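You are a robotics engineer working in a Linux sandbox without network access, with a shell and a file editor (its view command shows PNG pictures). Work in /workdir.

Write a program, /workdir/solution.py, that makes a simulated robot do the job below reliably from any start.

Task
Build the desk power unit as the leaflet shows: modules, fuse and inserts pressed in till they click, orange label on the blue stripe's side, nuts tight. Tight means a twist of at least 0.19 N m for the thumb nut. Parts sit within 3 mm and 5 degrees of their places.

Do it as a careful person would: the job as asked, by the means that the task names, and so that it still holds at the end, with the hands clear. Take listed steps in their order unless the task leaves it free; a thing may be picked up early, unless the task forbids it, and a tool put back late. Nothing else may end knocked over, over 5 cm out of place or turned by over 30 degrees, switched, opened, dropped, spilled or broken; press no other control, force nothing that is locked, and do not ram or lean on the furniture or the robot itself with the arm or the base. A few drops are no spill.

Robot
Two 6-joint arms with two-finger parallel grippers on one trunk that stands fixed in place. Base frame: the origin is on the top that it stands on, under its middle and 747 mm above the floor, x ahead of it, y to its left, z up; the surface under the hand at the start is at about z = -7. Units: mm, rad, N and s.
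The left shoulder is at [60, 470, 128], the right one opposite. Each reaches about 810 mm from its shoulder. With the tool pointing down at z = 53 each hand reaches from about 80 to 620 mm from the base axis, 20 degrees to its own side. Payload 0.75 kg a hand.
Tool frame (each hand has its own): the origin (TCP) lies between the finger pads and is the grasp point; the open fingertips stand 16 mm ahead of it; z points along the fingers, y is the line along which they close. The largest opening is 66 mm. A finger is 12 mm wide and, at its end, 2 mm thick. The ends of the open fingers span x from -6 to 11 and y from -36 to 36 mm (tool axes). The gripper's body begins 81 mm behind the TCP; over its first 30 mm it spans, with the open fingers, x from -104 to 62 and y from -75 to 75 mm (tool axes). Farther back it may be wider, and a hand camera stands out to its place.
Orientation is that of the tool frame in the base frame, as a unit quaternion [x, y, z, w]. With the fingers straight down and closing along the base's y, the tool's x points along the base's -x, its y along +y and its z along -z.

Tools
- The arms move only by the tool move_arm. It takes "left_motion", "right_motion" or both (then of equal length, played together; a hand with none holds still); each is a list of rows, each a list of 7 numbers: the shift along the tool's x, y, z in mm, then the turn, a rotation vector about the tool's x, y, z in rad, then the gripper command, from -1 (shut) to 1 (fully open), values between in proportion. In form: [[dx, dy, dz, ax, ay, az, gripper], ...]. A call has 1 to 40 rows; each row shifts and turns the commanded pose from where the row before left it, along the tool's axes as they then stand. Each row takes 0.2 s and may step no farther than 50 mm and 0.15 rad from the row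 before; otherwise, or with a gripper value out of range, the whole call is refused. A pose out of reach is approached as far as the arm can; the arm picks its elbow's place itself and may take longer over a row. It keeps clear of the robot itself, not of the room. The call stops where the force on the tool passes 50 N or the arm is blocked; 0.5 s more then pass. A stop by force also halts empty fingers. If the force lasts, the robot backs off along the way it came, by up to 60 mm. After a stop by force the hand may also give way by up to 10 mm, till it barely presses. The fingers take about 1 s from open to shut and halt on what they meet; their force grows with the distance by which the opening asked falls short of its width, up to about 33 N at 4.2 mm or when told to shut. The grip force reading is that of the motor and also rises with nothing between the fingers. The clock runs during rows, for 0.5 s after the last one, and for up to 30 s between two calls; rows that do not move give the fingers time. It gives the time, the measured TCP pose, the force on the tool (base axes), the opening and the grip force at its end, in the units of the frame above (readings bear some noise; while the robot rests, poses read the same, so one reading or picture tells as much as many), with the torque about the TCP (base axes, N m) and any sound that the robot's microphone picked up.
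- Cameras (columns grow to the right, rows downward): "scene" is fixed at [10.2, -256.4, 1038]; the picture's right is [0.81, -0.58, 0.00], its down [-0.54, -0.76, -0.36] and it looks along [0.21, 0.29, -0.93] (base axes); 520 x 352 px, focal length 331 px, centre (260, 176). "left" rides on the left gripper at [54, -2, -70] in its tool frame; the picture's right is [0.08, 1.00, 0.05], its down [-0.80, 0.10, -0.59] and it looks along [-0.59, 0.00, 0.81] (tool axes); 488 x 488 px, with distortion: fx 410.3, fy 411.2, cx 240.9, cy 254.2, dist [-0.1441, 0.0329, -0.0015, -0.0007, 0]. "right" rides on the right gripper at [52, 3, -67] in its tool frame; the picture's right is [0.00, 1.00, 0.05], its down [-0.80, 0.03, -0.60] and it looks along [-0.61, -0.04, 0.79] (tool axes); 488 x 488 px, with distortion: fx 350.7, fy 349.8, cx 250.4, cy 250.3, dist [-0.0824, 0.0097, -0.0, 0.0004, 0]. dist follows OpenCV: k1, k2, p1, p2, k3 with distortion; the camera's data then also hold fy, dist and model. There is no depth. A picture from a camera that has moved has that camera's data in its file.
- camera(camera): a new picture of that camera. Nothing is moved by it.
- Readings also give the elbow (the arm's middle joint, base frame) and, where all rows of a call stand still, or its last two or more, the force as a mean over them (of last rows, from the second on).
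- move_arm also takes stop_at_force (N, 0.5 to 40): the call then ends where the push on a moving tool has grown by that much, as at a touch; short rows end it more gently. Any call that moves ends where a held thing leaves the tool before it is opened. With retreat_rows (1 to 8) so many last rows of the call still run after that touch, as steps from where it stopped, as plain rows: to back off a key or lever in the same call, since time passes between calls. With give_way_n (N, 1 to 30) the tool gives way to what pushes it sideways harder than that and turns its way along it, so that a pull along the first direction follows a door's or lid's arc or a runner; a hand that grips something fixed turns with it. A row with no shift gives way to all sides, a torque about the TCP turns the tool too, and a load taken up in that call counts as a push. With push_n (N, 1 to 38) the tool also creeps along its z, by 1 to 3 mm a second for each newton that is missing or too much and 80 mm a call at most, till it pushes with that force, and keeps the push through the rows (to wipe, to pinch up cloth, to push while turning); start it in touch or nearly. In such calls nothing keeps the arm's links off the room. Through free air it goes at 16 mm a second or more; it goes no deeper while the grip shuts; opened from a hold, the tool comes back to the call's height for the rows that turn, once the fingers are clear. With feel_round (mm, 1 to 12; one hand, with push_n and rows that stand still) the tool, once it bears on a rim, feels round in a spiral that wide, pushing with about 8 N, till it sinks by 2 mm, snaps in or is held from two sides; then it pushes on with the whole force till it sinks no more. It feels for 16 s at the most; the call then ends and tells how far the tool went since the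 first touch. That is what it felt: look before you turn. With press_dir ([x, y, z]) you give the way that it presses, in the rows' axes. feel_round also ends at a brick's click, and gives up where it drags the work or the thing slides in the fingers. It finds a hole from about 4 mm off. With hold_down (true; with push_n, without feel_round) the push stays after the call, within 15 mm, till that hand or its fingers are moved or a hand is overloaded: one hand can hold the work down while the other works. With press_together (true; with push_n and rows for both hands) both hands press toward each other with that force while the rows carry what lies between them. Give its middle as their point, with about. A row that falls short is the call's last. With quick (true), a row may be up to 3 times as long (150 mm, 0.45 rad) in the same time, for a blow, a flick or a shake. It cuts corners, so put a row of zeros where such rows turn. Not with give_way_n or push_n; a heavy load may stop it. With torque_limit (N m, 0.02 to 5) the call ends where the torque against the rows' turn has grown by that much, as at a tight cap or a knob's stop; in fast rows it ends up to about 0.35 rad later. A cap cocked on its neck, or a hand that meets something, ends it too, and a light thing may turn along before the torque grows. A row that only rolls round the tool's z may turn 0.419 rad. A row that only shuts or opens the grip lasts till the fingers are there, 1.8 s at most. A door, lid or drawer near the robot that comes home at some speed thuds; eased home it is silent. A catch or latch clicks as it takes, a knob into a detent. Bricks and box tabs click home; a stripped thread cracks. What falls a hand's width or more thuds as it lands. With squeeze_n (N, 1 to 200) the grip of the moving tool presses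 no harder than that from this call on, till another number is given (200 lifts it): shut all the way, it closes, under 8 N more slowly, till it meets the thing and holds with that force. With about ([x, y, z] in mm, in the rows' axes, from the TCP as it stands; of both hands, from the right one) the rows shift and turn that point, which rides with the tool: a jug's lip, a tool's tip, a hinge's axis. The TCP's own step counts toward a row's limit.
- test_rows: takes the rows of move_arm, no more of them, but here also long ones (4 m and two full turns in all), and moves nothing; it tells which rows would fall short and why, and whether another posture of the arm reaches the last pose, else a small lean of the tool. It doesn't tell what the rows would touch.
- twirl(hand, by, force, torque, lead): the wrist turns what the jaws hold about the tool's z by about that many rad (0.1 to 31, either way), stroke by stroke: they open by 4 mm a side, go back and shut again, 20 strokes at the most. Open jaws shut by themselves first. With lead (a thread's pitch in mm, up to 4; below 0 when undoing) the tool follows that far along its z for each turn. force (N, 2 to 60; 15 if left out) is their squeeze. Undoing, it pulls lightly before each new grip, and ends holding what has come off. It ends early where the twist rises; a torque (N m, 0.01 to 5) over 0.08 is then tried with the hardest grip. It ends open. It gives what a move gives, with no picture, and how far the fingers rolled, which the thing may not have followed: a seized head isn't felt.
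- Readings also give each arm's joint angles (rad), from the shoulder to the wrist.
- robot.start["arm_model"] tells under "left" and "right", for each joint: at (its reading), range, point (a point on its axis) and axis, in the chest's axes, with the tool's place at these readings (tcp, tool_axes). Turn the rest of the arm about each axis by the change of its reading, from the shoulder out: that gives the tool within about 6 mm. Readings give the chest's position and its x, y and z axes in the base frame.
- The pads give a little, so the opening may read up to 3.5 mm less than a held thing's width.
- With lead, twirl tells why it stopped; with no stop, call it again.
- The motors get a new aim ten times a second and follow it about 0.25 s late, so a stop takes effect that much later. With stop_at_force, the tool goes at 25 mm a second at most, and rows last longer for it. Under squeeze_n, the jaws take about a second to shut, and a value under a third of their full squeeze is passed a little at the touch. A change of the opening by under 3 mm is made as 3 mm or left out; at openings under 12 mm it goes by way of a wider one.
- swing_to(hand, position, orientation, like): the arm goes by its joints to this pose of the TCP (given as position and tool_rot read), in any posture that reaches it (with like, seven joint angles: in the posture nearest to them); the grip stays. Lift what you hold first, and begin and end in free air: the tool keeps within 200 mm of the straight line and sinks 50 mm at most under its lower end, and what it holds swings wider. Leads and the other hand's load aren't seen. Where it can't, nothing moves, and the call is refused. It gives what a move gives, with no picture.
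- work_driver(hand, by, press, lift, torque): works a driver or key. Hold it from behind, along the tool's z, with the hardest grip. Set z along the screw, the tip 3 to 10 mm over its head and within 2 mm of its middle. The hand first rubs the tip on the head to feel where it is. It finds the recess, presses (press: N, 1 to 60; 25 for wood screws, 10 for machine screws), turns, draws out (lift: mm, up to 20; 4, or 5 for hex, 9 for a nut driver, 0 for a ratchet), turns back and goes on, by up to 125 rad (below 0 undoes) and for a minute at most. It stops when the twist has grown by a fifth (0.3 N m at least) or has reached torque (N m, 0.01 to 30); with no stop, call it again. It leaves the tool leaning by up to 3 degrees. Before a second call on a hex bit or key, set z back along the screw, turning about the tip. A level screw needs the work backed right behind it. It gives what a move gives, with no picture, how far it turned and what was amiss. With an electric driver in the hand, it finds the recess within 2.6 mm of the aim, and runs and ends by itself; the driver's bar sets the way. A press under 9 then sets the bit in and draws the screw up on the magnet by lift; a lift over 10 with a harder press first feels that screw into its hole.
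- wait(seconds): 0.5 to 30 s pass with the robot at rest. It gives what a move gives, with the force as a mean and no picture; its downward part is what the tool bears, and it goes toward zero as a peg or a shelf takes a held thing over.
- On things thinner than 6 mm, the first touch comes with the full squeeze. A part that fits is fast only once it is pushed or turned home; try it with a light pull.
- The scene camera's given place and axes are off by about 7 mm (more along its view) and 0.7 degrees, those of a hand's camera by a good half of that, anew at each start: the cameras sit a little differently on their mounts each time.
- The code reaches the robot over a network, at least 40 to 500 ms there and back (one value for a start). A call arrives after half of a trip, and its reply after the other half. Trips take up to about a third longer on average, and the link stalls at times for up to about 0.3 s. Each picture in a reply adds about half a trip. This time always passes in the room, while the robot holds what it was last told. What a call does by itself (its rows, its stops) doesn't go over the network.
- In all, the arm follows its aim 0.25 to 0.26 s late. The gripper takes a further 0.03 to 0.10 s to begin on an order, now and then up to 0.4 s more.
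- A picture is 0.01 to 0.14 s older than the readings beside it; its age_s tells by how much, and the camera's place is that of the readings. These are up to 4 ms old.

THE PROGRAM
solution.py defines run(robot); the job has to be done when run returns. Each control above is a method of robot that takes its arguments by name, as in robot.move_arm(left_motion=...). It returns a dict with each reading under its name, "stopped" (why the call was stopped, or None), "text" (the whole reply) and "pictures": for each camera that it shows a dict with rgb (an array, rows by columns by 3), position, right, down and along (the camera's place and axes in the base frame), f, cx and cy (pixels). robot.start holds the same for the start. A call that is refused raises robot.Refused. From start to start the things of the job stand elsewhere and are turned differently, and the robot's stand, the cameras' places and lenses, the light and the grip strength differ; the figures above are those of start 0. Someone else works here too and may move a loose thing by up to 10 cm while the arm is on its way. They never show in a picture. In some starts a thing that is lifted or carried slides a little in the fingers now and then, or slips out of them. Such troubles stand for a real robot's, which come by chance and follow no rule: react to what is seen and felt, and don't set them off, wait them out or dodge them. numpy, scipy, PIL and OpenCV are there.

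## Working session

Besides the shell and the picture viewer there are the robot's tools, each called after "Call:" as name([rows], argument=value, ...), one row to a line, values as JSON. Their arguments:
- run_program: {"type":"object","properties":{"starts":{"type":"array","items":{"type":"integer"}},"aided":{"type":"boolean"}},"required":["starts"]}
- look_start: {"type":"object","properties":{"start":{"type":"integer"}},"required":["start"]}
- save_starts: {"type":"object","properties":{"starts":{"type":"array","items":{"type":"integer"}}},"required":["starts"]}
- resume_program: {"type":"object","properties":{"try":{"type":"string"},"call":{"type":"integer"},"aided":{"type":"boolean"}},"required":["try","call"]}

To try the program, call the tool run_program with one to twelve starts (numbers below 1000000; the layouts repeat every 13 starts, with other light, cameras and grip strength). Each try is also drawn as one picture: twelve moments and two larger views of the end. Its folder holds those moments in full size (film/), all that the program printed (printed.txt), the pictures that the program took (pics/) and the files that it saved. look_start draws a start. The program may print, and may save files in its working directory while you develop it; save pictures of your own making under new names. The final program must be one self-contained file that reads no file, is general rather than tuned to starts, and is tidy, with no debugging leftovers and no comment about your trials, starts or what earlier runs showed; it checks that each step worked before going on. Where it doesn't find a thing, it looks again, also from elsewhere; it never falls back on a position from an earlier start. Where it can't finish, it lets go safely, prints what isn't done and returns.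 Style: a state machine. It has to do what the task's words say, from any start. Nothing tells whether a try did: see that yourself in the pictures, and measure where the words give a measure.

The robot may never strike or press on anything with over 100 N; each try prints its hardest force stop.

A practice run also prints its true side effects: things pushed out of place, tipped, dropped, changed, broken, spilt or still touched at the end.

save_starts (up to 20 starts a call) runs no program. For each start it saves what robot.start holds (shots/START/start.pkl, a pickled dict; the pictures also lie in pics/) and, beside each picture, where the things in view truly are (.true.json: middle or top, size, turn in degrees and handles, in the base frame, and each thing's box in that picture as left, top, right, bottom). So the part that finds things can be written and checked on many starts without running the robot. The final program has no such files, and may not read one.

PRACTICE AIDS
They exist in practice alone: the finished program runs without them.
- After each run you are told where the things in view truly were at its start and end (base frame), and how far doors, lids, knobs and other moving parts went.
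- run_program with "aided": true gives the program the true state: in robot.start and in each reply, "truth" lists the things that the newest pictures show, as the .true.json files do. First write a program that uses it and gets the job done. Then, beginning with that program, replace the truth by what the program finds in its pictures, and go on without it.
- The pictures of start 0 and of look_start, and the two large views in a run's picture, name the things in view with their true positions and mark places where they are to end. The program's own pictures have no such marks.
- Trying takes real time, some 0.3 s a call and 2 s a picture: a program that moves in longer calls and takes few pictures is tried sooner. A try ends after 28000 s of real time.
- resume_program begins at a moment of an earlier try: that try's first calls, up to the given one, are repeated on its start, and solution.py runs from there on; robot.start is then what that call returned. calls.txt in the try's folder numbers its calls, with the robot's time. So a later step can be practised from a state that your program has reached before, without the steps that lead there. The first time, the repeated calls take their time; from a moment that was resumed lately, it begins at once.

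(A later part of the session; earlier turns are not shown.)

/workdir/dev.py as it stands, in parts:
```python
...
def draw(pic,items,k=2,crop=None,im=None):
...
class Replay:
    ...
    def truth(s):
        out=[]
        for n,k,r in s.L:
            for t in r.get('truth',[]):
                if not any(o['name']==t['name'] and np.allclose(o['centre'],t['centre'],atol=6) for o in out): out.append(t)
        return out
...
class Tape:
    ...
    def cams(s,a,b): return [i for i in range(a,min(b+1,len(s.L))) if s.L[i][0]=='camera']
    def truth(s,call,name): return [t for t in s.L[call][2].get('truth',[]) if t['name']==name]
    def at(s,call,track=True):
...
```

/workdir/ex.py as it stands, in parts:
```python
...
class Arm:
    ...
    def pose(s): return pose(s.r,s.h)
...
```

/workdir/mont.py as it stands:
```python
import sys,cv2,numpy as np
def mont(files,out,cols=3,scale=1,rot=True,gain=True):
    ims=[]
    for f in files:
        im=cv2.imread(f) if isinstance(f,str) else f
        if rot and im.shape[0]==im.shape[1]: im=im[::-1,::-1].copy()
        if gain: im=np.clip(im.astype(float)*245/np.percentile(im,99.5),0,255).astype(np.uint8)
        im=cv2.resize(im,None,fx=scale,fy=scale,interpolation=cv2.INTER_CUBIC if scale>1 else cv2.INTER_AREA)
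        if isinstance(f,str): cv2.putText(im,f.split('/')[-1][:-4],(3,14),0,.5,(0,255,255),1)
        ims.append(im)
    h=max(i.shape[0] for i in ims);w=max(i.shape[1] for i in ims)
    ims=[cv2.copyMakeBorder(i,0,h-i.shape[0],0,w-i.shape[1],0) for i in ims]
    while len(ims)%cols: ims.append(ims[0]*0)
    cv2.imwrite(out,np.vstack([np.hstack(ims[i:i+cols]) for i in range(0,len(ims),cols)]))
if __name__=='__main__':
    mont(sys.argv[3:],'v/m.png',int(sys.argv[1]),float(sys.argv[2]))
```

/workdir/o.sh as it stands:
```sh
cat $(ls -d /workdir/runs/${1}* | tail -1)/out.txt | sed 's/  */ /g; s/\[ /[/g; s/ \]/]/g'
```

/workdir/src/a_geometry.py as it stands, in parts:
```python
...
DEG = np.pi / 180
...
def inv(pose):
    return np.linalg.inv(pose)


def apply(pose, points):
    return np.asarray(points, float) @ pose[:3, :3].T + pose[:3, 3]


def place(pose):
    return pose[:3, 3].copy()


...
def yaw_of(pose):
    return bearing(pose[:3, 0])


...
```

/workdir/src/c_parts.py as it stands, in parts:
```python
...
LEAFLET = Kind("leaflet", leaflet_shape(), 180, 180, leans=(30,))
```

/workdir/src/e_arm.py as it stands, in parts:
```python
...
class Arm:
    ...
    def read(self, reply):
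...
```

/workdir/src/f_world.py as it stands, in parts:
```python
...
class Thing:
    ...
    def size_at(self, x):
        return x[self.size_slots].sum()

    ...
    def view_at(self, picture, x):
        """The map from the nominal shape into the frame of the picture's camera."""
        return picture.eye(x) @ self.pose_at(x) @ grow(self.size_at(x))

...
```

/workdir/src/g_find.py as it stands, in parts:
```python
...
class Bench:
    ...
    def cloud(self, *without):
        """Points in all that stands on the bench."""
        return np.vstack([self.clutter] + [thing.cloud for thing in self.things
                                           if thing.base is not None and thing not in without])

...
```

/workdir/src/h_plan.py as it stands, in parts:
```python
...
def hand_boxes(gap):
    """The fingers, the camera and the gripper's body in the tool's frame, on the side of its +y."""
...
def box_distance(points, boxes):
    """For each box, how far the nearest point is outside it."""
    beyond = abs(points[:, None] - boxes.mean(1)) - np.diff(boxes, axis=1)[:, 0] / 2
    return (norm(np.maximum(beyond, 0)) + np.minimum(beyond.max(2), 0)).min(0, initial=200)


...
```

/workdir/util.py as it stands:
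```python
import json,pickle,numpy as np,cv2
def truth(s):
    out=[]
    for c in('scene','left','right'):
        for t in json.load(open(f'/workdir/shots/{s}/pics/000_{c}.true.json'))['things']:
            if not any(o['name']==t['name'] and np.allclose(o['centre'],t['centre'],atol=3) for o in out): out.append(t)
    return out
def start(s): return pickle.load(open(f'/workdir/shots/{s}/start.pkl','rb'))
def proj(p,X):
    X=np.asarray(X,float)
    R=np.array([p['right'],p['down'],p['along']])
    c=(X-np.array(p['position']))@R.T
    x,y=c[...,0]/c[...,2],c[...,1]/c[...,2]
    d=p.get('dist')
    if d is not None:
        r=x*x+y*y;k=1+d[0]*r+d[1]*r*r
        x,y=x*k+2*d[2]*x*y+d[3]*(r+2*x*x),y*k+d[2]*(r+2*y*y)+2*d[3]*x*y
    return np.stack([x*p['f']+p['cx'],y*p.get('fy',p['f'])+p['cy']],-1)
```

```bash
cd /workdir && sh o.sh 026_start45 | sed -n '/call 424/,/== bring/p' | grep -v '^==' | cut -c1-170; python - <<'E'
from dev import *
T=Tape('026_start45');j,pic=T.at(433);a=j.arms[1];a.read(T.L[434][2]);L=[t for t in j.bench.things if t.kind is LEAFLET][0]
t=[t for c in T.cams(0,50) for t in T.truth(c,'leaflet')][0];print(t)
print('est centre',L.cloud.mean(0),'yaw',yaw_of(L.pose)/DEG,'size',L.size_at(j.belief.x)*425,'pose',place(a.pose),place(a.reading),a.pose[:3,0],a.pose[:3,2])
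loc=apply(inv(a.pose),L.cloud);l2=loc.copy();l2[:,1]=abs(l2[:,1]);print(box_distance(l2,hand_boxes(33)))
for b in hand_boxes(33)[3:]: print(loc[np.argmin([box_distance(p[None],b[None])[0] for p in l2])])
ims=[]
for c in T.cams(439,440):
    j,pic=T.at(c,False);ims.append(draw(pic,[(L.shape,L.view_at(pic,j.belief.x))],1.6))
ims+=[cv2.resize(cv2.imread(T.d+'/f%04d.jpg'%c),(560,560)) for c in(431,433)]
mont(ims,'v/m.png',3,.8)
E
```

```text
 leg right pitch -5 cost 10.9 [339. -381.1 12.7] sq None (array([310., -360.]), np.float64(1.5707963267948966), 85, 0)
 id | network insert | 0.77@590,-231 y161 l85 {0: 2.1, 90: 1.6, 180: 1.7, 270: 1.6} | 0.75 | 0.74@590,-231 y-108 l85 
 #427 network i q0.49 c0.67 x1.9 n29 
 leg right pitch 4 cost 15.8 [601.2 -234.3 13.] sq None (array([310., -360.]), np.float64(1.5707963267948966), 85, 0)
 id | network insert | 1.29@636,-213 y0 l85 {0: 5.9, 90: 4.6, 180: 5.6, 270: 4.7} | 0.96@636,-213 y180 l85 | 0.88@636,-213 y90 l85 
 #429 network i q0.75 c1.00 x1.4 n73 
 leg right pitch 12 cost 17.3 [622.8 -212.3 11.6] sq None (array([310., -360.]), np.float64(2.0943951023931953), 85, 0)
 id | network insert | 1.36@636,-213 y0 l85 {0: 11.3, 90: 8.9, 180: 11.0, 270: 9.0} | 1.35@636,-211 y0 l85 | 1.06@636,-211 y180 l85 
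 #431 network i q0.78 c1.00 x0.7 n61 
 #433 network i q0.79 c1.00 x1.6 n63 {0: 16.7, 90: 12.4, 180: 16.4, 270: 12.5} 
 ! 436 stopped in row 7 (right hand): the force on the tool passed its limit at 50 N (the readings are from after the stop); the commanded pose is now the measured one 
TROUBLE the right hand did not get where it was sent
 id | socket trough | 1.01@355,40 y-81 l0 {0: 71.4, 180: 58.2} | 0.75
 #439 socket tr q0.68 c0.88 x1.3 n152 
 leg right pitch -42 cost 19.0 [624.3 -211.9 10.9] sq 0 
 id | network insert | 1.25@627,-213 y0 l85 {0: 5.4, 90: 2.6, 180: 3.5, 270: 2.6} | 1.20@636,-213 y0 l85 | 0.81@627,-213 y90 l85 
 #441 network i q0.77 c0.99 x1.5 n59 
 #443 network i q0.70 c1.00 x0.9 n86 {0: 11.0, 90: 5.3, 180: 6.9, 270: 5.0} 
gap 17.2 17.69355613751589 [0.9 -0.8 1. -0. 0. -0.]
 #449 network i q0.72 c1.00 x0.5 n74 
{'name': 'leaflet', 'centre': [601.0, 63.0, 134.0], 'size': [450.0, 206.0, 284.0], 'yaw': -85.0, 'tilt': 0, 'foot_top_z': [-8.0, 276.0]}
est centre [575.2  59.  134.8] yaw -175.0178790395054 size 445.8661052737072 pose [ 620.8 -208.9   42.7] [ 626.6 -204.    47.7] [1.  0.1 0.2] [ 0.2  0.  -1. ]
[ 72.4  53.9  26.8  -7.6  30.9 -13.4  35.4]
[-19.5 -48.5 -73.4]
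[  20.5  -48.7 -116. ]
[  0.5 -48.6 -94.7]
[-10.2 -48.5 -84.8]
```

View /workdir/v/m.png

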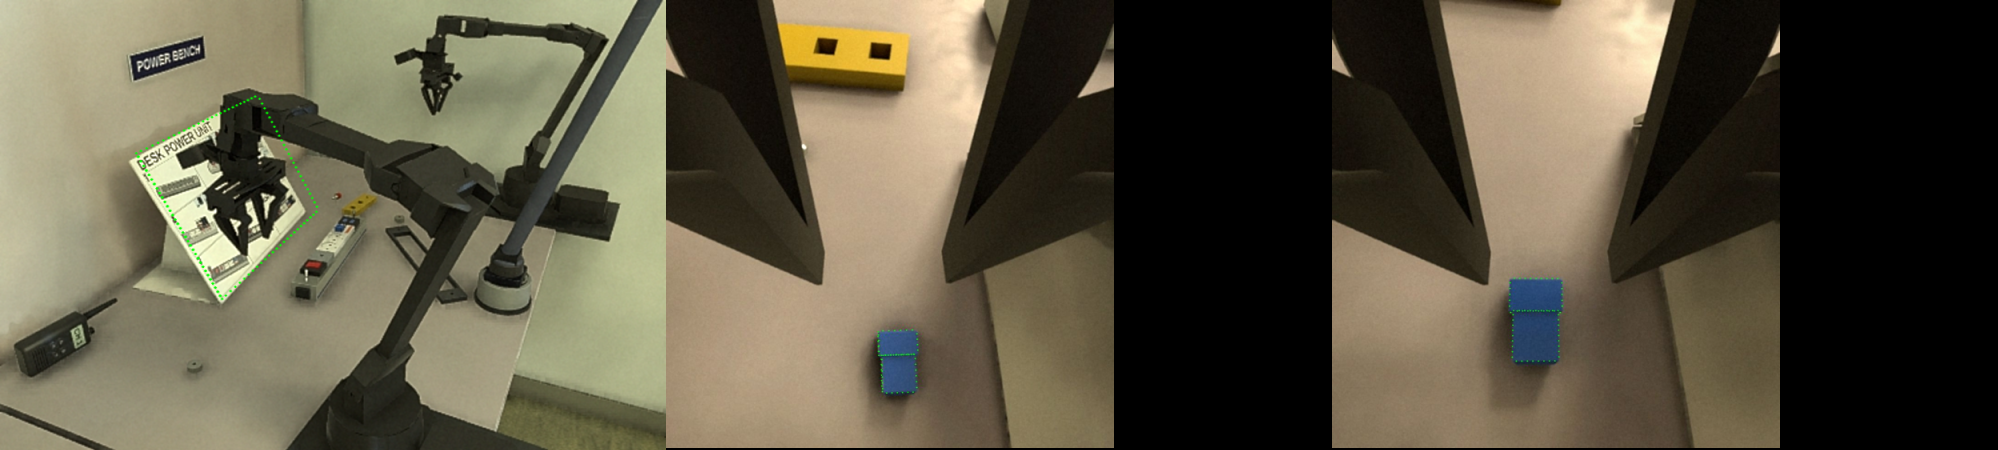

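```bash
cd /workdir && wc -l src/*.py && ls
```

```text
  101 src/a_geometry.py
  112 src/b_shape.py
  135 src/c_parts.py
  222 src/d_picture.py
  255 src/e_arm.py
  110 src/f_world.py
  199 src/g_find.py
  168 src/h_plan.py
  465 src/i_job.py
 1767 total
__pycache__
build.py
crop.py
dev.py
dims.py
ed.py
ex.py
exp.py
fake.py
hooks.py
kin.py
mont.py
o.sh
old
pics
runs
s.py
shots
solution.py
src
start0
t_find.py
t_held.py
t_scan.py
t_scan2.py
t_views.py
tr.py
tw.py
util.py
v
```

```bash
cd /workdir && cat src/a_*.py src/b_*.py src/c_*.py
```

```text
import functools
import itertools

import cv2
import numpy as np
from scipy.spatial import cKDTree
from scipy.spatial.transform import Rotation

# --------------------------------------------------------------------------------------
# Geometry: a pose is a 4 x 4 matrix, lengths are in mm and angles in rad.
# --------------------------------------------------------------------------------------

DEG = np.pi / 180
X, Y, Z = np.eye(3)


def shift(x=0.0, y=0.0, z=0.0):
    pose = np.eye(4)
    pose[:3, 3] = x, y, z
    return pose


def turn(vector):
    pose = np.eye(4)
    pose[:3, :3] = cv2.Rodrigues(np.asarray(vector, float))[0]
    return pose


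def grow(scale):
    return np.diag([scale, scale, scale, 1.0])


def nudge(v):
    """The pose given by a shift and a rotation vector."""
    pose = turn(v[3:6])
    pose[:3, 3] = v[:3]
    return pose


def rotvec(pose):
    return Rotation.from_matrix(pose[:3, :3]).as_rotvec()


def unnudge(pose):
    return np.r_[pose[:3, 3], rotvec(pose)]


def inv(pose):
    return np.linalg.inv(pose)


def apply(pose, points):
    return np.asarray(points, float) @ pose[:3, :3].T + pose[:3, 3]


def place(pose):
    return pose[:3, 3].copy()


def upright(point, yaw):
    return shift(*point) @ turn(Z * yaw)


def bearing(v):
    return float(np.arctan2(v[1], v[0]))


def yaw_of(pose):
    return bearing(pose[:3, 0])


def wrap(angle, period=2 * np.pi):
    return (angle + period / 2) % period - period / 2


def norm(v):
    return np.linalg.norm(v, axis=-1)


def unit(v):
    return v / np.maximum(norm(v), 1e-9)[..., None]


def ramp(value, zero, one):
    return np.clip((value - zero) / (one - zero), 0, 1)


def lattice(*axes):
    """All points with these coordinates; the first one runs along the first index."""
    return np.stack(np.meshgrid(*axes, indexing="ij"), -1)


def jacobian(function, x, step=1e-5):
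    """The function's value at x and its slopes there."""
    value = function(x)
    return value, np.stack([(function(x + d) - value) / step for d in np.eye(len(x)) * step], -1)


def sized(pose, scale):
    """The pose with its shift scaled."""
    return grow(scale) @ pose @ grow(1 / scale)
# --------------------------------------------------------------------------------------
# Shapes: the edges that a thing shows, and the solids that hide what is behind it.
# --------------------------------------------------------------------------------------


class Shape:
    """Edges are rows of start, end, the normals of the two faces, and which side is darker."""

    def __init__(self):
        self.edges = np.zeros((0, 13))
        self.boxes = []
        self.drums = []
        self.spots = []

    def paint(self, colour, *points):
        """Notes the colour that shows at these points."""
        self.spots += [(np.array(point, float), colour) for point in points]
        return self

    def edge(self, a, b, face=(0, 0, 0), other=(0, 0, 0), dark=0):
        self.edges = np.vstack([self.edges, [*a, *b, *face, *other, dark]])
        return self

    def outline(self, corners, face=Z, dark=0):
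        """A figure on a face; dark is 1 where its inside is darker and -1 where lighter."""
        for a, b in zip(corners, np.roll(corners, -1, 0)):
            self.edge(a, b, face, face, dark)
        return self

    def rectangle(self, x, y, z, width, depth, dark=0):
        signs = (-1, -1), (1, -1), (1, 1), (-1, 1)
        return self.outline([(x + i * width / 2, y + j * depth / 2, z) for i, j in signs], Z, dark)

    def circle(self, x, y, z, radius, dark=0):
        return self.outline(ring(16) * radius * 1.013 + (x, y, z), Z, dark)

    def box(self, x, y, width, depth, foot, top, seen=True, solid=True):
        middle = np.array([x, y, (foot + top) / 2])
        half = np.array([width, depth, top - foot]) / 2
        if solid:
            self.boxes.append((middle - half, middle + half))
        for (a, b, c), i, j in itertools.product(((X, Y, Z), (Y, Z, X), (Z, X, Y)), (-1, 1), (-1, 1)):
            if seen:
                corner = middle + (i * b + j * c) * half
                self.edge(corner - a * half, corner + a * half, i * b, j * c)
        return self

    def drum(self, x, y, radius, foot, top, rims=True, rounded=False):
        """A rounded upper rim shows only where it is the outline."""
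        self.drums.append((x, y, radius, foot, top))
        spokes = ring(24) * radius * 1.009
        for a, b in zip(spokes, np.roll(spokes, -1, 0)) if rims else ():
            out = unit(a + b)
            self.edge(a + (x, y, foot), b + (x, y, foot), -Z, out)
            self.edge(a + (x, y, top), b + (x, y, top), *((0.5 * out - Z, -out) if rounded else (Z, out)))
        return self

    def joined(self, other, at):
        """This shape with another one set on it."""
        both = Shape()
        both.edges = np.vstack([self.edges, other.edges + np.r_[at, at, np.zeros(7)]])
        both.boxes = self.boxes + [(low + at, high + at) for low, high in other.boxes]
        both.drums = self.drums + [np.add(drum, (at[0], at[1], 0, at[2], at[2])) for drum in other.drums]
        both.spots = self.spots + [(point + at, colour) for point, colour in other.spots]
        return both

    def cloud(self):
        """Points spread through the solids."""
        grids = [list(itertools.product(*(np.linspace(a, b, 2 + int((b - a) / 14)) for a, b in zip(low, high))))
                 for low, high in self.boxes]
        rims = [ring(8) * radius + (x, y, z) for x, y, radius, *ends in self.drums for z in ends]
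        return np.unique(np.vstack(grids + rims), axis=0)

    def edges_from(self, eye):
        """All edges, with the drums' sides as they show from the eye."""
        sides = []
        for x, y, radius, foot, top in self.drums:
            away = eye[:2] - (x, y)
            spread = np.arccos(min(1.0, radius / (norm(away) + 1e-9)))
            for angle in (bearing(away) - spread, bearing(away) + spread):
                at = x + radius * np.cos(angle), y + radius * np.sin(angle)
                sides.append([*at, foot, *at, top, *np.zeros(7)])
        return np.vstack([self.edges, *sides])

    def spots_from(self, eye):
        """The points and the colours of the spots that face the eye."""
        points = np.array([point for point, _ in self.spots]).reshape(-1, 3)
        facing = ~self.hides(eye, points + unit(eye - points), 0.45)
        return points[facing], np.array([colour for _, colour in self.spots])[facing]

    def hides(self, eye, points, margin):
        """Which points lie behind the solids, these being swollen by the margin."""
        ray = points - eye + 1e-9
        hidden = np.zeros(len(points), bool)
        for low, high in self.boxes:
            a, b = (low - margin - eye) / ray, (high + margin - eye) / ray
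            hidden |= np.maximum(np.minimum(a, b).max(1), 0) < np.minimum(np.maximum(a, b).min(1), 1)
        for x, y, radius, foot, top in self.drums:
            off, flat = eye[:2] - (x, y), ray[:, :2]
            square = (flat ** 2).sum(1)
            nearest = -(flat @ off) / square
            half = np.sqrt(np.maximum(nearest ** 2 - (off @ off - (radius + margin) ** 2) / square, 0))
            a, b = (foot - margin - eye[2]) / ray[:, 2], (top + margin - eye[2]) / ray[:, 2]
            enter = np.maximum(np.maximum(np.minimum(a, b), nearest - half), 0)
            hidden |= enter < np.minimum(np.minimum(np.maximum(a, b), nearest + half), 1)
        return hidden


def ring(count):
    angles = np.arange(count) * 2 * np.pi / count
    return np.stack([np.cos(angles), np.sin(angles), 0 * angles], 1)
# --------------------------------------------------------------------------------------
# The parts at their nominal size. A part's frame lies under its middle; once it is built in, its x runs
# along the trough, away from the cable gland, and the blue stripe is on the side of its -y.
# --------------------------------------------------------------------------------------

RIM, PITCH, STUD_X, STUD_TOP = 36.46, 45.29, 153.2, 61.2
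PLATE_FOOT, PLATE_TOP, FRAME_TOP = 29.4, 42.2, 11.8


def corners(x, y, z):
    return [(i * x, j * y, z) for i in (-1, 1) for j in (-1, 1)]


def trough_shape():
    shape = Shape().box(0, 0, 338, 56.45, 0, RIM).box(-173.3, 0, 8.6, 30.8, 7.6, 29)
    for bay in range(6):
        shape.rectangle((bay - 2.5) * PITCH, 0, RIM, 40.2, 36.2)
    for x in (-STUD_X, STUD_X):
        shape.drum(x, 0, 3, RIM, STUD_TOP, rims=False).box(x, 0, 8, 8, -2.8, 0, seen=False)
    stripe = [(x, -28.23, z) for x, z in ((-165.5, 4.2), (165.5, 4.2), (165.5, 9.5), (-165.5, 9.5))]
    shape.outline(stripe, -Y, 1).paint("metal", *corners(150, 17, RIM), *corners(45, 23, RIM))
    return shape.paint("dark", (-173.5, -8, 29), (-173.5, 8, 29), (-177.7, 0, 18))


def module_shape(colour):
    shape = Shape().box(0, 0, 44.1, 44.1, PLATE_FOOT, PLATE_TOP).box(0, 0, 39.6, 35.8, 1, PLATE_FOOT)
    return shape.paint(colour, *corners(20, 18, PLATE_TOP))


def switch_shape():
    rocker = [(-8.95, -13.8, 46.7), (8.95, -13.8, 46.7), (8.95, 13.8, 44.1), (-8.95, 13.8, 44.1)]
    return module_shape("dark").outline(rocker).paint("red", *corners(4, 9, 45.4))


def fuse_module_shape():
    shape = module_shape("grey").rectangle(0, 0, PLATE_TOP, 8.3, 8.3, 1)
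    return shape.paint("dark", *corners(1, 1, PLATE_TOP)).paint("grey", *corners(10, 10, PLATE_TOP))


def socket_shape():
    shape = module_shape("white").circle(0, 0, PLATE_TOP, 18.9).paint("white", (0, 7, 40.4), (0, -7, 40.4))
    shape.boxes[0][1][2] = 40.3
    for x in (-9.44, 9.44):
        shape.circle(x, 0, 40.4, 2.57, 1).paint("dark", (x, 0, 40.4))
    return shape


def data_shape():
    shape = module_shape("white").rectangle(0, -15.66, PLATE_TOP, 37.6, 8, 1)
    for x in (-10.68, 10.68):
        shape.rectangle(x, 3.19, PLATE_TOP, 14.76, 16.41, 1)
        shape.paint("dark", (x, 3.19, PLATE_TOP)).paint("orange", (x, -15.66, PLATE_TOP))
    return shape


def charger_shape():
    shape = module_shape("dark").paint("blue", *corners(3.5, 8.97, PLATE_TOP)).paint("dark", (0, 0, PLATE_TOP))
    return shape.rectangle(0, 8.97, PLATE_TOP, 15.25, 7.83, -1).rectangle(0, -8.97, PLATE_TOP, 15.25, 7.83, -1)


def insert_shape():
    shape = Shape().box(0, 0, 16.93, 18.43, 18.1, 29.4).box(0, 0, 14.03, 15.93, 1.25, 18.1)
    shape.rectangle(0, -0.41, 29.4, 11.23, 6.58).rectangle(0, 4.41, 29.4, 3.76, 2.95, 1)
    shape.paint("dark", (-0.5, 4.41, 29.4), (0.5, 4.41, 29.4))
    return shape.paint("blue", *corners(6, 6, 29.4), *(ring(4) * (8.5, 9.3, 0) + Z * 23),
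                       *(ring(4) * (7.1, 8, 0) + Z * 5), *(ring(4) * (7.1, 8, 0) + Z * 12))


def carrier_shape():
    shape = Shape().drum(0, 0, 8.1, 18.1, 29.5, rounded=True)
    shape.drum(0, 0, 3.7, 12.5, 18.1, rims=False).drum(0, 0, 2.8, 0, 12.5, rims=False)
    return shape.paint("red", *(ring(12) * 8.15 + Z * 24), *corners(3, 3, 29.5))


def frame_shape():
    shape = Shape().box(0, 0, 338, 56.4, 0, FRAME_TOP, solid=False).rectangle(0, 0, FRAME_TOP, 272.7, 45.8)
    for side in (-1, 1):
        shape.box(side * 152.7, 0, 32.6, 56.4, 0, FRAME_TOP, seen=False)
        shape.box(0, side * 25.55, 338, 5.3, 0, FRAME_TOP, seen=False).circle(side * STUD_X, 0, FRAME_TOP, 3.33)
    return shape.paint("dark", *corners(150, 16, FRAME_TOP), *corners(50, 25.5, FRAME_TOP))


def nut_shape():
    shape = Shape().drum(0, 0, 12.8, 4.1, 13.7).drum(0, 0, 7, 0, 4.1, rims=False).circle(0, 0, 13.7, 3.2, 1)
    return shape.paint("metal", *corners(6, 6, 13.7)).paint("dark", (0, 0, 13.7), (0, 0, 13.7))


def finger_shape(gap):
    shape = Shape()
    for side in (-1, 1):
        outline = np.array([(-18.47, 4.61, -30), (-1.94, 0, 15.64), (8.06, 0, 15.64), (8.06, 1.62, 15.64),
                            (13.14, 13.03, -10)])
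        outline = (outline + Y * (gap / 2 - 0.1)) * (1, side, 1)
        for a, b in zip(outline, outline[1:]):
            shape.edge(a, b, dark=-side)
    return shape


def holder_shape():
    return Shape().box(0, 0, 43, 118, 0, 16).paint("orange", *corners(15, 50, 16), *corners(21.5, 45, 8))


def leaflet_shape():
    shape = Shape().box(0, 0, 1, 425, 3, 309).box(0, 0, 0.1, 1, 0, 3, seen=False)
    return shape.paint("white", *((0.5, y, z) for y in (-190, -50, 90, 195) for z in (20, 110)))


class Kind:
    """It looks the same after a turn by period, and much the same after one by step. It is gripped at the height
    of its head, and rests on the table at one of its leans, the usual one coming first."""

    def __init__(self, name, shape, period, step, head=0, leans=(0,)):
        self.name, self.shape, self.period, self.head, self.leans = name, shape, period * DEG, head, leans
        self.spins = range(0, period, step)
        self.top, self.length = shape.cloud[:, 2].max(), np.ptp(shape.cloud, axis=0).max()

    @functools.lru_cache(None)
    def face(self, lean, spin=0):
        """Its pose over a point of the table when it is spun about its z and then tipped over."""
        pose = turn(Y * -lean * DEG) @ turn(Z * spin * DEG) @ shift(z=-self.top / 2)
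        return shift(z=-apply(pose, self.shape.cloud)[:, 2].min()) @ pose


TROUGH = Kind("socket trough", trough_shape(), 360, 180)
FRAME = Kind("cover frame", frame_shape(), 180, 180, 7)
SWITCH = Kind("switch module", switch_shape(), 360, 180, 37, (0, 84, 180))
FUSE_MODULE = Kind("fuse module", fuse_module_shape(), 180, 90, 37, (0, 84, 180))
SOCKET = Kind("socket module", socket_shape(), 180, 180, 37, (0, 84, 180))
DATA = Kind("data module", data_shape(), 360, 360, 37, (0, 84, 180))
CHARGER = Kind("charger module", charger_shape(), 180, 180, 37, (0, 84, 180))
INSERT = Kind("network insert", insert_shape(), 360, 90, 24, (85, 0, 180))
CARRIER = Kind("fuse carrier", carrier_shape(), 30, 30, 24.4, (91, 76, 180))
NUT = Kind("thumb nut", nut_shape(), 30, 30, 9, (0, 90, 180))
HOLDER = Kind("parts holder", holder_shape(), 180, 180, leans=(0, 90))
LEAFLET = Kind("leaflet", leaflet_shape(), 180, 180, leans=(30,))
```

```bash
cd /workdir && cat src/d_*.py
```

```text
# --------------------------------------------------------------------------------------
# Pictures, and fitting shapes to the edges in them.
# --------------------------------------------------------------------------------------


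def sample(image, pixels):
    grid = pixels.astype(np.float32).reshape(len(pixels), -1, 2)
    found = cv2.remap(image, grid, None, cv2.INTER_LINEAR, borderMode=cv2.BORDER_REPLICATE)
    return found.reshape(pixels.shape[:-1] + image.shape[2:])


def edge_maps(rgb, seen):
    """At half size, how much of a sharp edge is near each pixel, for each of eight directions."""
    smooth, third = cv2.GaussianBlur(rgb, (0, 0), 0.9), np.full((1, 3), 1 / 3)
    du, dv = (cv2.Sobel(smooth, -1, *order, scale=0.25) for order in ((1, 0), (0, 1)))
    uu, uv, vv, grey = (cv2.transform(image, third) for image in (du * du, du * dv, dv * dv, smooth))
    ridge = cv2.morphologyEx(np.sqrt(uu + vv), cv2.MORPH_TOPHAT, np.ones((7, 7), np.uint8))
    contrast = (ridge / (grey + 60)) ** 2
    strength = contrast / (contrast + 0.03 ** 2) * seen
    angle = (cv2.phase(uu - vv, 2 * uv, angleInDegrees=True) / 2).astype(np.uint8)
    maps = []
    for direction in np.arange(8) * np.pi / 8:
        alike = (np.cos(np.arange(256) * DEG - direction) ** 12).astype(np.float32)
        near = cv2.dilate(strength * cv2.LUT(angle, alike.round(3)), np.ones((3, 3), np.uint8))
        maps.append(cv2.pyrDown(near))
    return np.array(maps)


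def tints(rgb, table):
    """How well these colours deserve each name, from 0 to 1, judged against the table's colour."""
    shades = np.moveaxis((rgb + 10) / (table + 10), -1, 0)
    red, green, blue = np.log(shades)
    yellow = (shades[1] - shades[2]) / np.maximum(shades[0] - shades[2], 0.01)
    light, plain = (red + green + blue) / 3, ramp(abs(red - green) + abs(red - blue), 0.9, 0.55)
    return {"red": ramp(red - green, 0.3, 0.7) * ramp(yellow, 0.4, 0.24),
            "orange": ramp(red - blue, 0.4, 0.9) * ramp(yellow, 0.12, 0.28),
            "blue": ramp(blue - red, 0.25, 0.6),
            "dark": ramp(light, -0.15, -0.55) * plain,
            "grey": ramp(light, -0.9, -0.5) * ramp(light, 0.5, 0.1) * plain,
            "metal": ramp(light, -1.1, -0.6) * plain,
            "white": ramp(light, -0.05, 0.2) * plain}


class Picture:
    """eye(x) is the map from the base frame into the camera's; it depends on these slots of the belief x."""

    def __init__(self, data, eye=None, slots=None):
        self.eye, self.slots = eye, slots
        self.rgb = np.asarray(data["rgb"], np.float32)
        self.size = np.array(self.rgb.shape[1::-1])
        self.focal = np.array([data["f"], data.get("fy", data["f"])])
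        self.centre = np.array([data["cx"], data["cy"]]) - 0.5
        self.lens = np.asarray(data.get("dist", np.zeros(5)), float)
        self.pose = np.eye(4)
        axes = np.column_stack([data["right"], data["down"], data["along"]])
        self.pose[:3, :3] = Rotation.from_matrix(axes).as_matrix()
        self.pose[:3, 3] = data["position"]
        self.covered = np.zeros(self.rgb.shape[:2], np.uint8)

    def project(self, points):
        """Pixels of points in the camera's frame."""
        depth = np.maximum(points[..., 2], 1.0)
        x, y = points[..., 0] / depth, points[..., 1] / depth
        k1, k2, p1, p2, _ = self.lens
        r = np.minimum(x * x + y * y, 2.0)
        k = 1 + k1 * r + k2 * r * r
        bent = x * k + 2 * p1 * x * y + p2 * (r + 2 * x * x), y * k + p1 * (r + 2 * y * y) + 2 * p2 * x * y
        return np.stack(bent, -1) * self.focal + self.centre

    def rays(self, pixels):
        matrix = np.array([[self.focal[0], 0, self.centre[0]], [0, self.focal[1], self.centre[1]], [0, 0, 1]])
        flat = cv2.undistortPoints(np.asarray(pixels, float).reshape(-1, 1, 2), matrix, self.lens)[:, 0]
        return np.column_stack([flat, np.ones(len(flat))])

    def shows(self, points, border=4):
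        pixels = self.project(points)
        inside = (points[..., 2] > 20) & ((pixels > border) & (pixels < self.size - 1 - border)).all(-1)
        at = np.clip(pixels, 0, self.size - 1).round().astype(int)
        return inside & (self.covered[at[..., 1], at[..., 0]] == 0)

    def edge_maps(self):
        return edge_maps(self.rgb, self.covered == 0)

    def table_colour(self):
        return np.median(self.rgb[::4, ::4][self.covered[::4, ::4] == 0], 0)


def in_sight(picture, points, view, screens):
    """Which points are in the picture and behind none of the screens, which are shapes with their views."""
    shown = picture.shows(apply(view, points))
    for other, other_view in screens:
        shown &= ~other.hides(place(inv(other_view)), apply(inv(other_view) @ view, points), 0.8)
    return shown


class Trace:
    """Points along the edges that a shape would show in a picture from a given view."""

    def __init__(self, picture, shape, view, screens=(), spacing=6.0):
        eye = place(inv(view))
        edges = shape.edges_from(eye)
        a, b = edges[:, :3], edges[:, 3:6]
        length = norm(picture.project(apply(view, a)) - picture.project(apply(view, b)))
        counts = np.clip(length / spacing, 1, 90).astype(int)
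        index = np.repeat(np.arange(len(edges)), counts)
        part = np.concatenate([(np.arange(n) + 0.75) / (n + 0.5) for n in counts])
        points = a[index] + (b - a)[index] * part[:, None]
        to_eye = unit(eye - points)
        first, second = (edges[index, 6:9] * to_eye).sum(1), (edges[index, 9:12] * to_eye).sum(1)
        keep = (np.maximum(first, second) >= 0) & ~shape.hides(eye, points, -0.15)
        self.whole = int(keep.sum())
        keep[keep] = in_sight(picture, points[keep], view, screens)
        self.picture, self.index, self.part, self.points = picture, index[keep], part[keep], points[keep]
        self.dark = edges[self.index, 12]
        self.pixels = picture.project(apply(view, self.points))
        ahead = picture.project(apply(view, self.points + 0.05 * unit(b - a)[self.index]))
        self.along = unit(ahead - self.pixels)
        self.across = self.along[:, ::-1] * (-1, 1)
        self.share = np.minimum(length[self.index] / spacing, 1.0)
        self.offsets = self.strengths = np.zeros((0, 4))

    def search(self, reach):
        """Finds the four strongest steps in colour across the edge at each point."""
        if not len(self.points):
            return self
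        steps = np.arange(-reach - 2, reach + 3.0)
        spread = self.along[:, None, None] * np.array([-2, -1, 0, 1, 2.0])[:, None] * self.share[:, None, None, None]
        grid = self.pixels[:, None, None] + self.across[:, None, None] * steps[:, None, None] + spread
        colours = sample(self.picture.rgb, grid).mean(2)
        change = colours[:, 2:] - colours[:, :-2]
        size = norm(change) / np.sqrt(3)
        before, here, after = size[:, :-2], size[:, 1:-1], size[:, 2:]
        peak = (here >= before) & (here > after) & (change[:, 1:-1].sum(2) * self.dark[:, None] >= 0)
        contrast = here / (colours[:, 2:-2].mean(2) + 60)
        strength = peak * contrast ** 2 / (contrast ** 2 + 0.04 ** 2)
        offset = steps[2:-2] + peak * 0.5 * (after - before) / np.maximum(2 * here - before - after, 1e-3)
        best = np.argsort(-strength, 1)[:, :4]
        self.offsets, self.strengths = np.take_along_axis(offset, best, 1), np.take_along_axis(strength, best, 1)
        return self

    def slides(self, slopes, count):
        """The best few places for the pixels, which move by slopes times numbers of spread one."""
        drift = slopes.mean(0)
        half = int(np.clip(1.6 * norm(drift).max(), 3, 45))
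        offsets = 2.0 * np.stack(np.meshgrid(*[np.arange(-half, half + 1)] * 2), -1)
        unlikely = (offsets @ inv(drift @ drift.T + 4 * np.eye(2)) * offsets).sum(2)
        forms, sizes, _ = np.linalg.svd((slopes - drift).reshape(-1, slopes.shape[2]), full_matrices=False)
        grids = [np.linspace(-2.4, 2.4, 2 * min(most, int(size / np.sqrt(len(slopes)))) + 3)[1:-1]
                 for size, most in zip(sizes, (4, 3, 1))]
        maps = np.pad(self.picture.edge_maps, ((0, 0), (half, half), (half, half)))
        directions = np.round(np.arctan2(self.across[:, 1], self.across[:, 0]) * 8 / np.pi).astype(int) % 8
        some = slice(None, None, 1 + len(slopes) // 120)
        found = []
        for amounts in itertools.product(*grids):
            pixels = self.pixels + (forms[:, :3] @ (sizes[:3] * amounts)).reshape(-1, 2)
            cells = np.clip(np.round(pixels / 2), 0, self.picture.size // 2 - 1).astype(int)
            total = sum(share * maps[direction, v:v + 2 * half + 1, u:u + 2 * half + 1]
                        for (u, v), direction, share in zip(cells[some], directions[some], self.share[some]))
            score = total / self.share[some].sum() - 0.008 * (unlikely + np.square(amounts).sum())
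            found.append((score.max(), pixels + offsets[np.unravel_index(score.argmax(), score.shape)]))
        return [pixels for _, pixels in sorted(found, key=lambda one: -one[0])[:count]]

    def moved(self, view):
        """How far the points go across their edges when seen from another view."""
        return ((self.picture.project(apply(view, self.points)) - self.pixels) * self.across).sum(1)

    def pull(self, moved, blur):
        """For each point, the way to the step that it likely belongs to, and the weight of that."""
        gaps = self.offsets - moved[:, None]
        odds = self.strengths * np.exp(-0.5 * (gaps / blur) ** 2)
        total = odds.sum(1) + 1e-12
        return (odds * gaps).sum(1) / total, self.share * total / (total + 0.15)

    def support(self, view, blur=1.0):
        gaps = self.offsets - self.moved(view)[:, None]
        return (self.strengths * np.exp(-0.5 * (gaps / blur) ** 2)).max(1)


def colouring(picture, shape, view, screens):
    """How well the picture has the shape's colours in their places, from 0 to 1."""
    points, colours = shape.spots_from(place(inv(view)))
    shown = in_sight(picture, points, view, screens)
    if not shown.any():
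        return 0.5
    found = tints(sample(picture.rgb, picture.project(apply(view, points[shown]))), picture.table_colour)
    return np.mean([found[colour][index] for index, colour in enumerate(colours[shown])])


class Fit:
    """Finds the numbers x, each of spread one, at which a shape seen from view(x) lies on the picture's edges."""

    def __init__(self, picture, shape, view, x, reach=6, screens=()):
        x = np.array(x, float)
        for reach in (reach, max(3, reach // 2), 3):
            trace = Trace(picture, shape, view(x), screens).search(reach)
            _, slopes = jacobian(lambda v: trace.moved(view(v)), x)
            step = np.zeros(len(x))
            for blur in np.geomspace(reach / 2, max(0.6, reach / 6), 6):
                wanted, weights = trace.pull(slopes @ step, blur)
                weights = weights / (0.5 + blur ** 2) / np.sqrt(1 + weights.sum() / 40)
                self.information = slopes.T @ (weights[:, None] * slopes) + np.eye(len(x))
                step += np.linalg.solve(self.information, slopes.T @ (weights * wanted) - x - step)
            x += step
        self.x, self.view, self.trace, self.count = x, view(x), trace, trace.share.sum()
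        self.quality = trace.support(self.view) @ trace.share / (self.count + 3)
        self.colouring = colouring(picture, shape, self.view, screens)
        self.merit = (self.quality - 0.3) * np.sqrt(self.count) - 0.03 * x @ x
        self.good = self.quality + 0.6 * min(self.colouring, 0.4) > 0.6


def fit_anywhere(picture, shape, view, size, screens=()):
    """The best fit within the spread of the numbers, or None where too little of the shape would show."""
    trace = Trace(picture, shape, view(np.zeros(size)), screens)
    if len(trace.points) < 8:
        return None
    _, slopes = jacobian(lambda x: picture.project(apply(view(x), trace.points)), np.zeros(size))
    flat = slopes.reshape(-1, size) / np.sqrt(len(slopes))
    undo = np.linalg.solve(flat.T @ flat + np.eye(size), flat.T) / np.sqrt(len(slopes))
    starts = [undo @ (pixels - trace.pixels).ravel() for pixels in trace.slides(slopes, 2)]
    return max((Fit(picture, shape, view, x, 6, screens) for x in [*starts, np.zeros(size)]), key=lambda fit: fit.merit)
```

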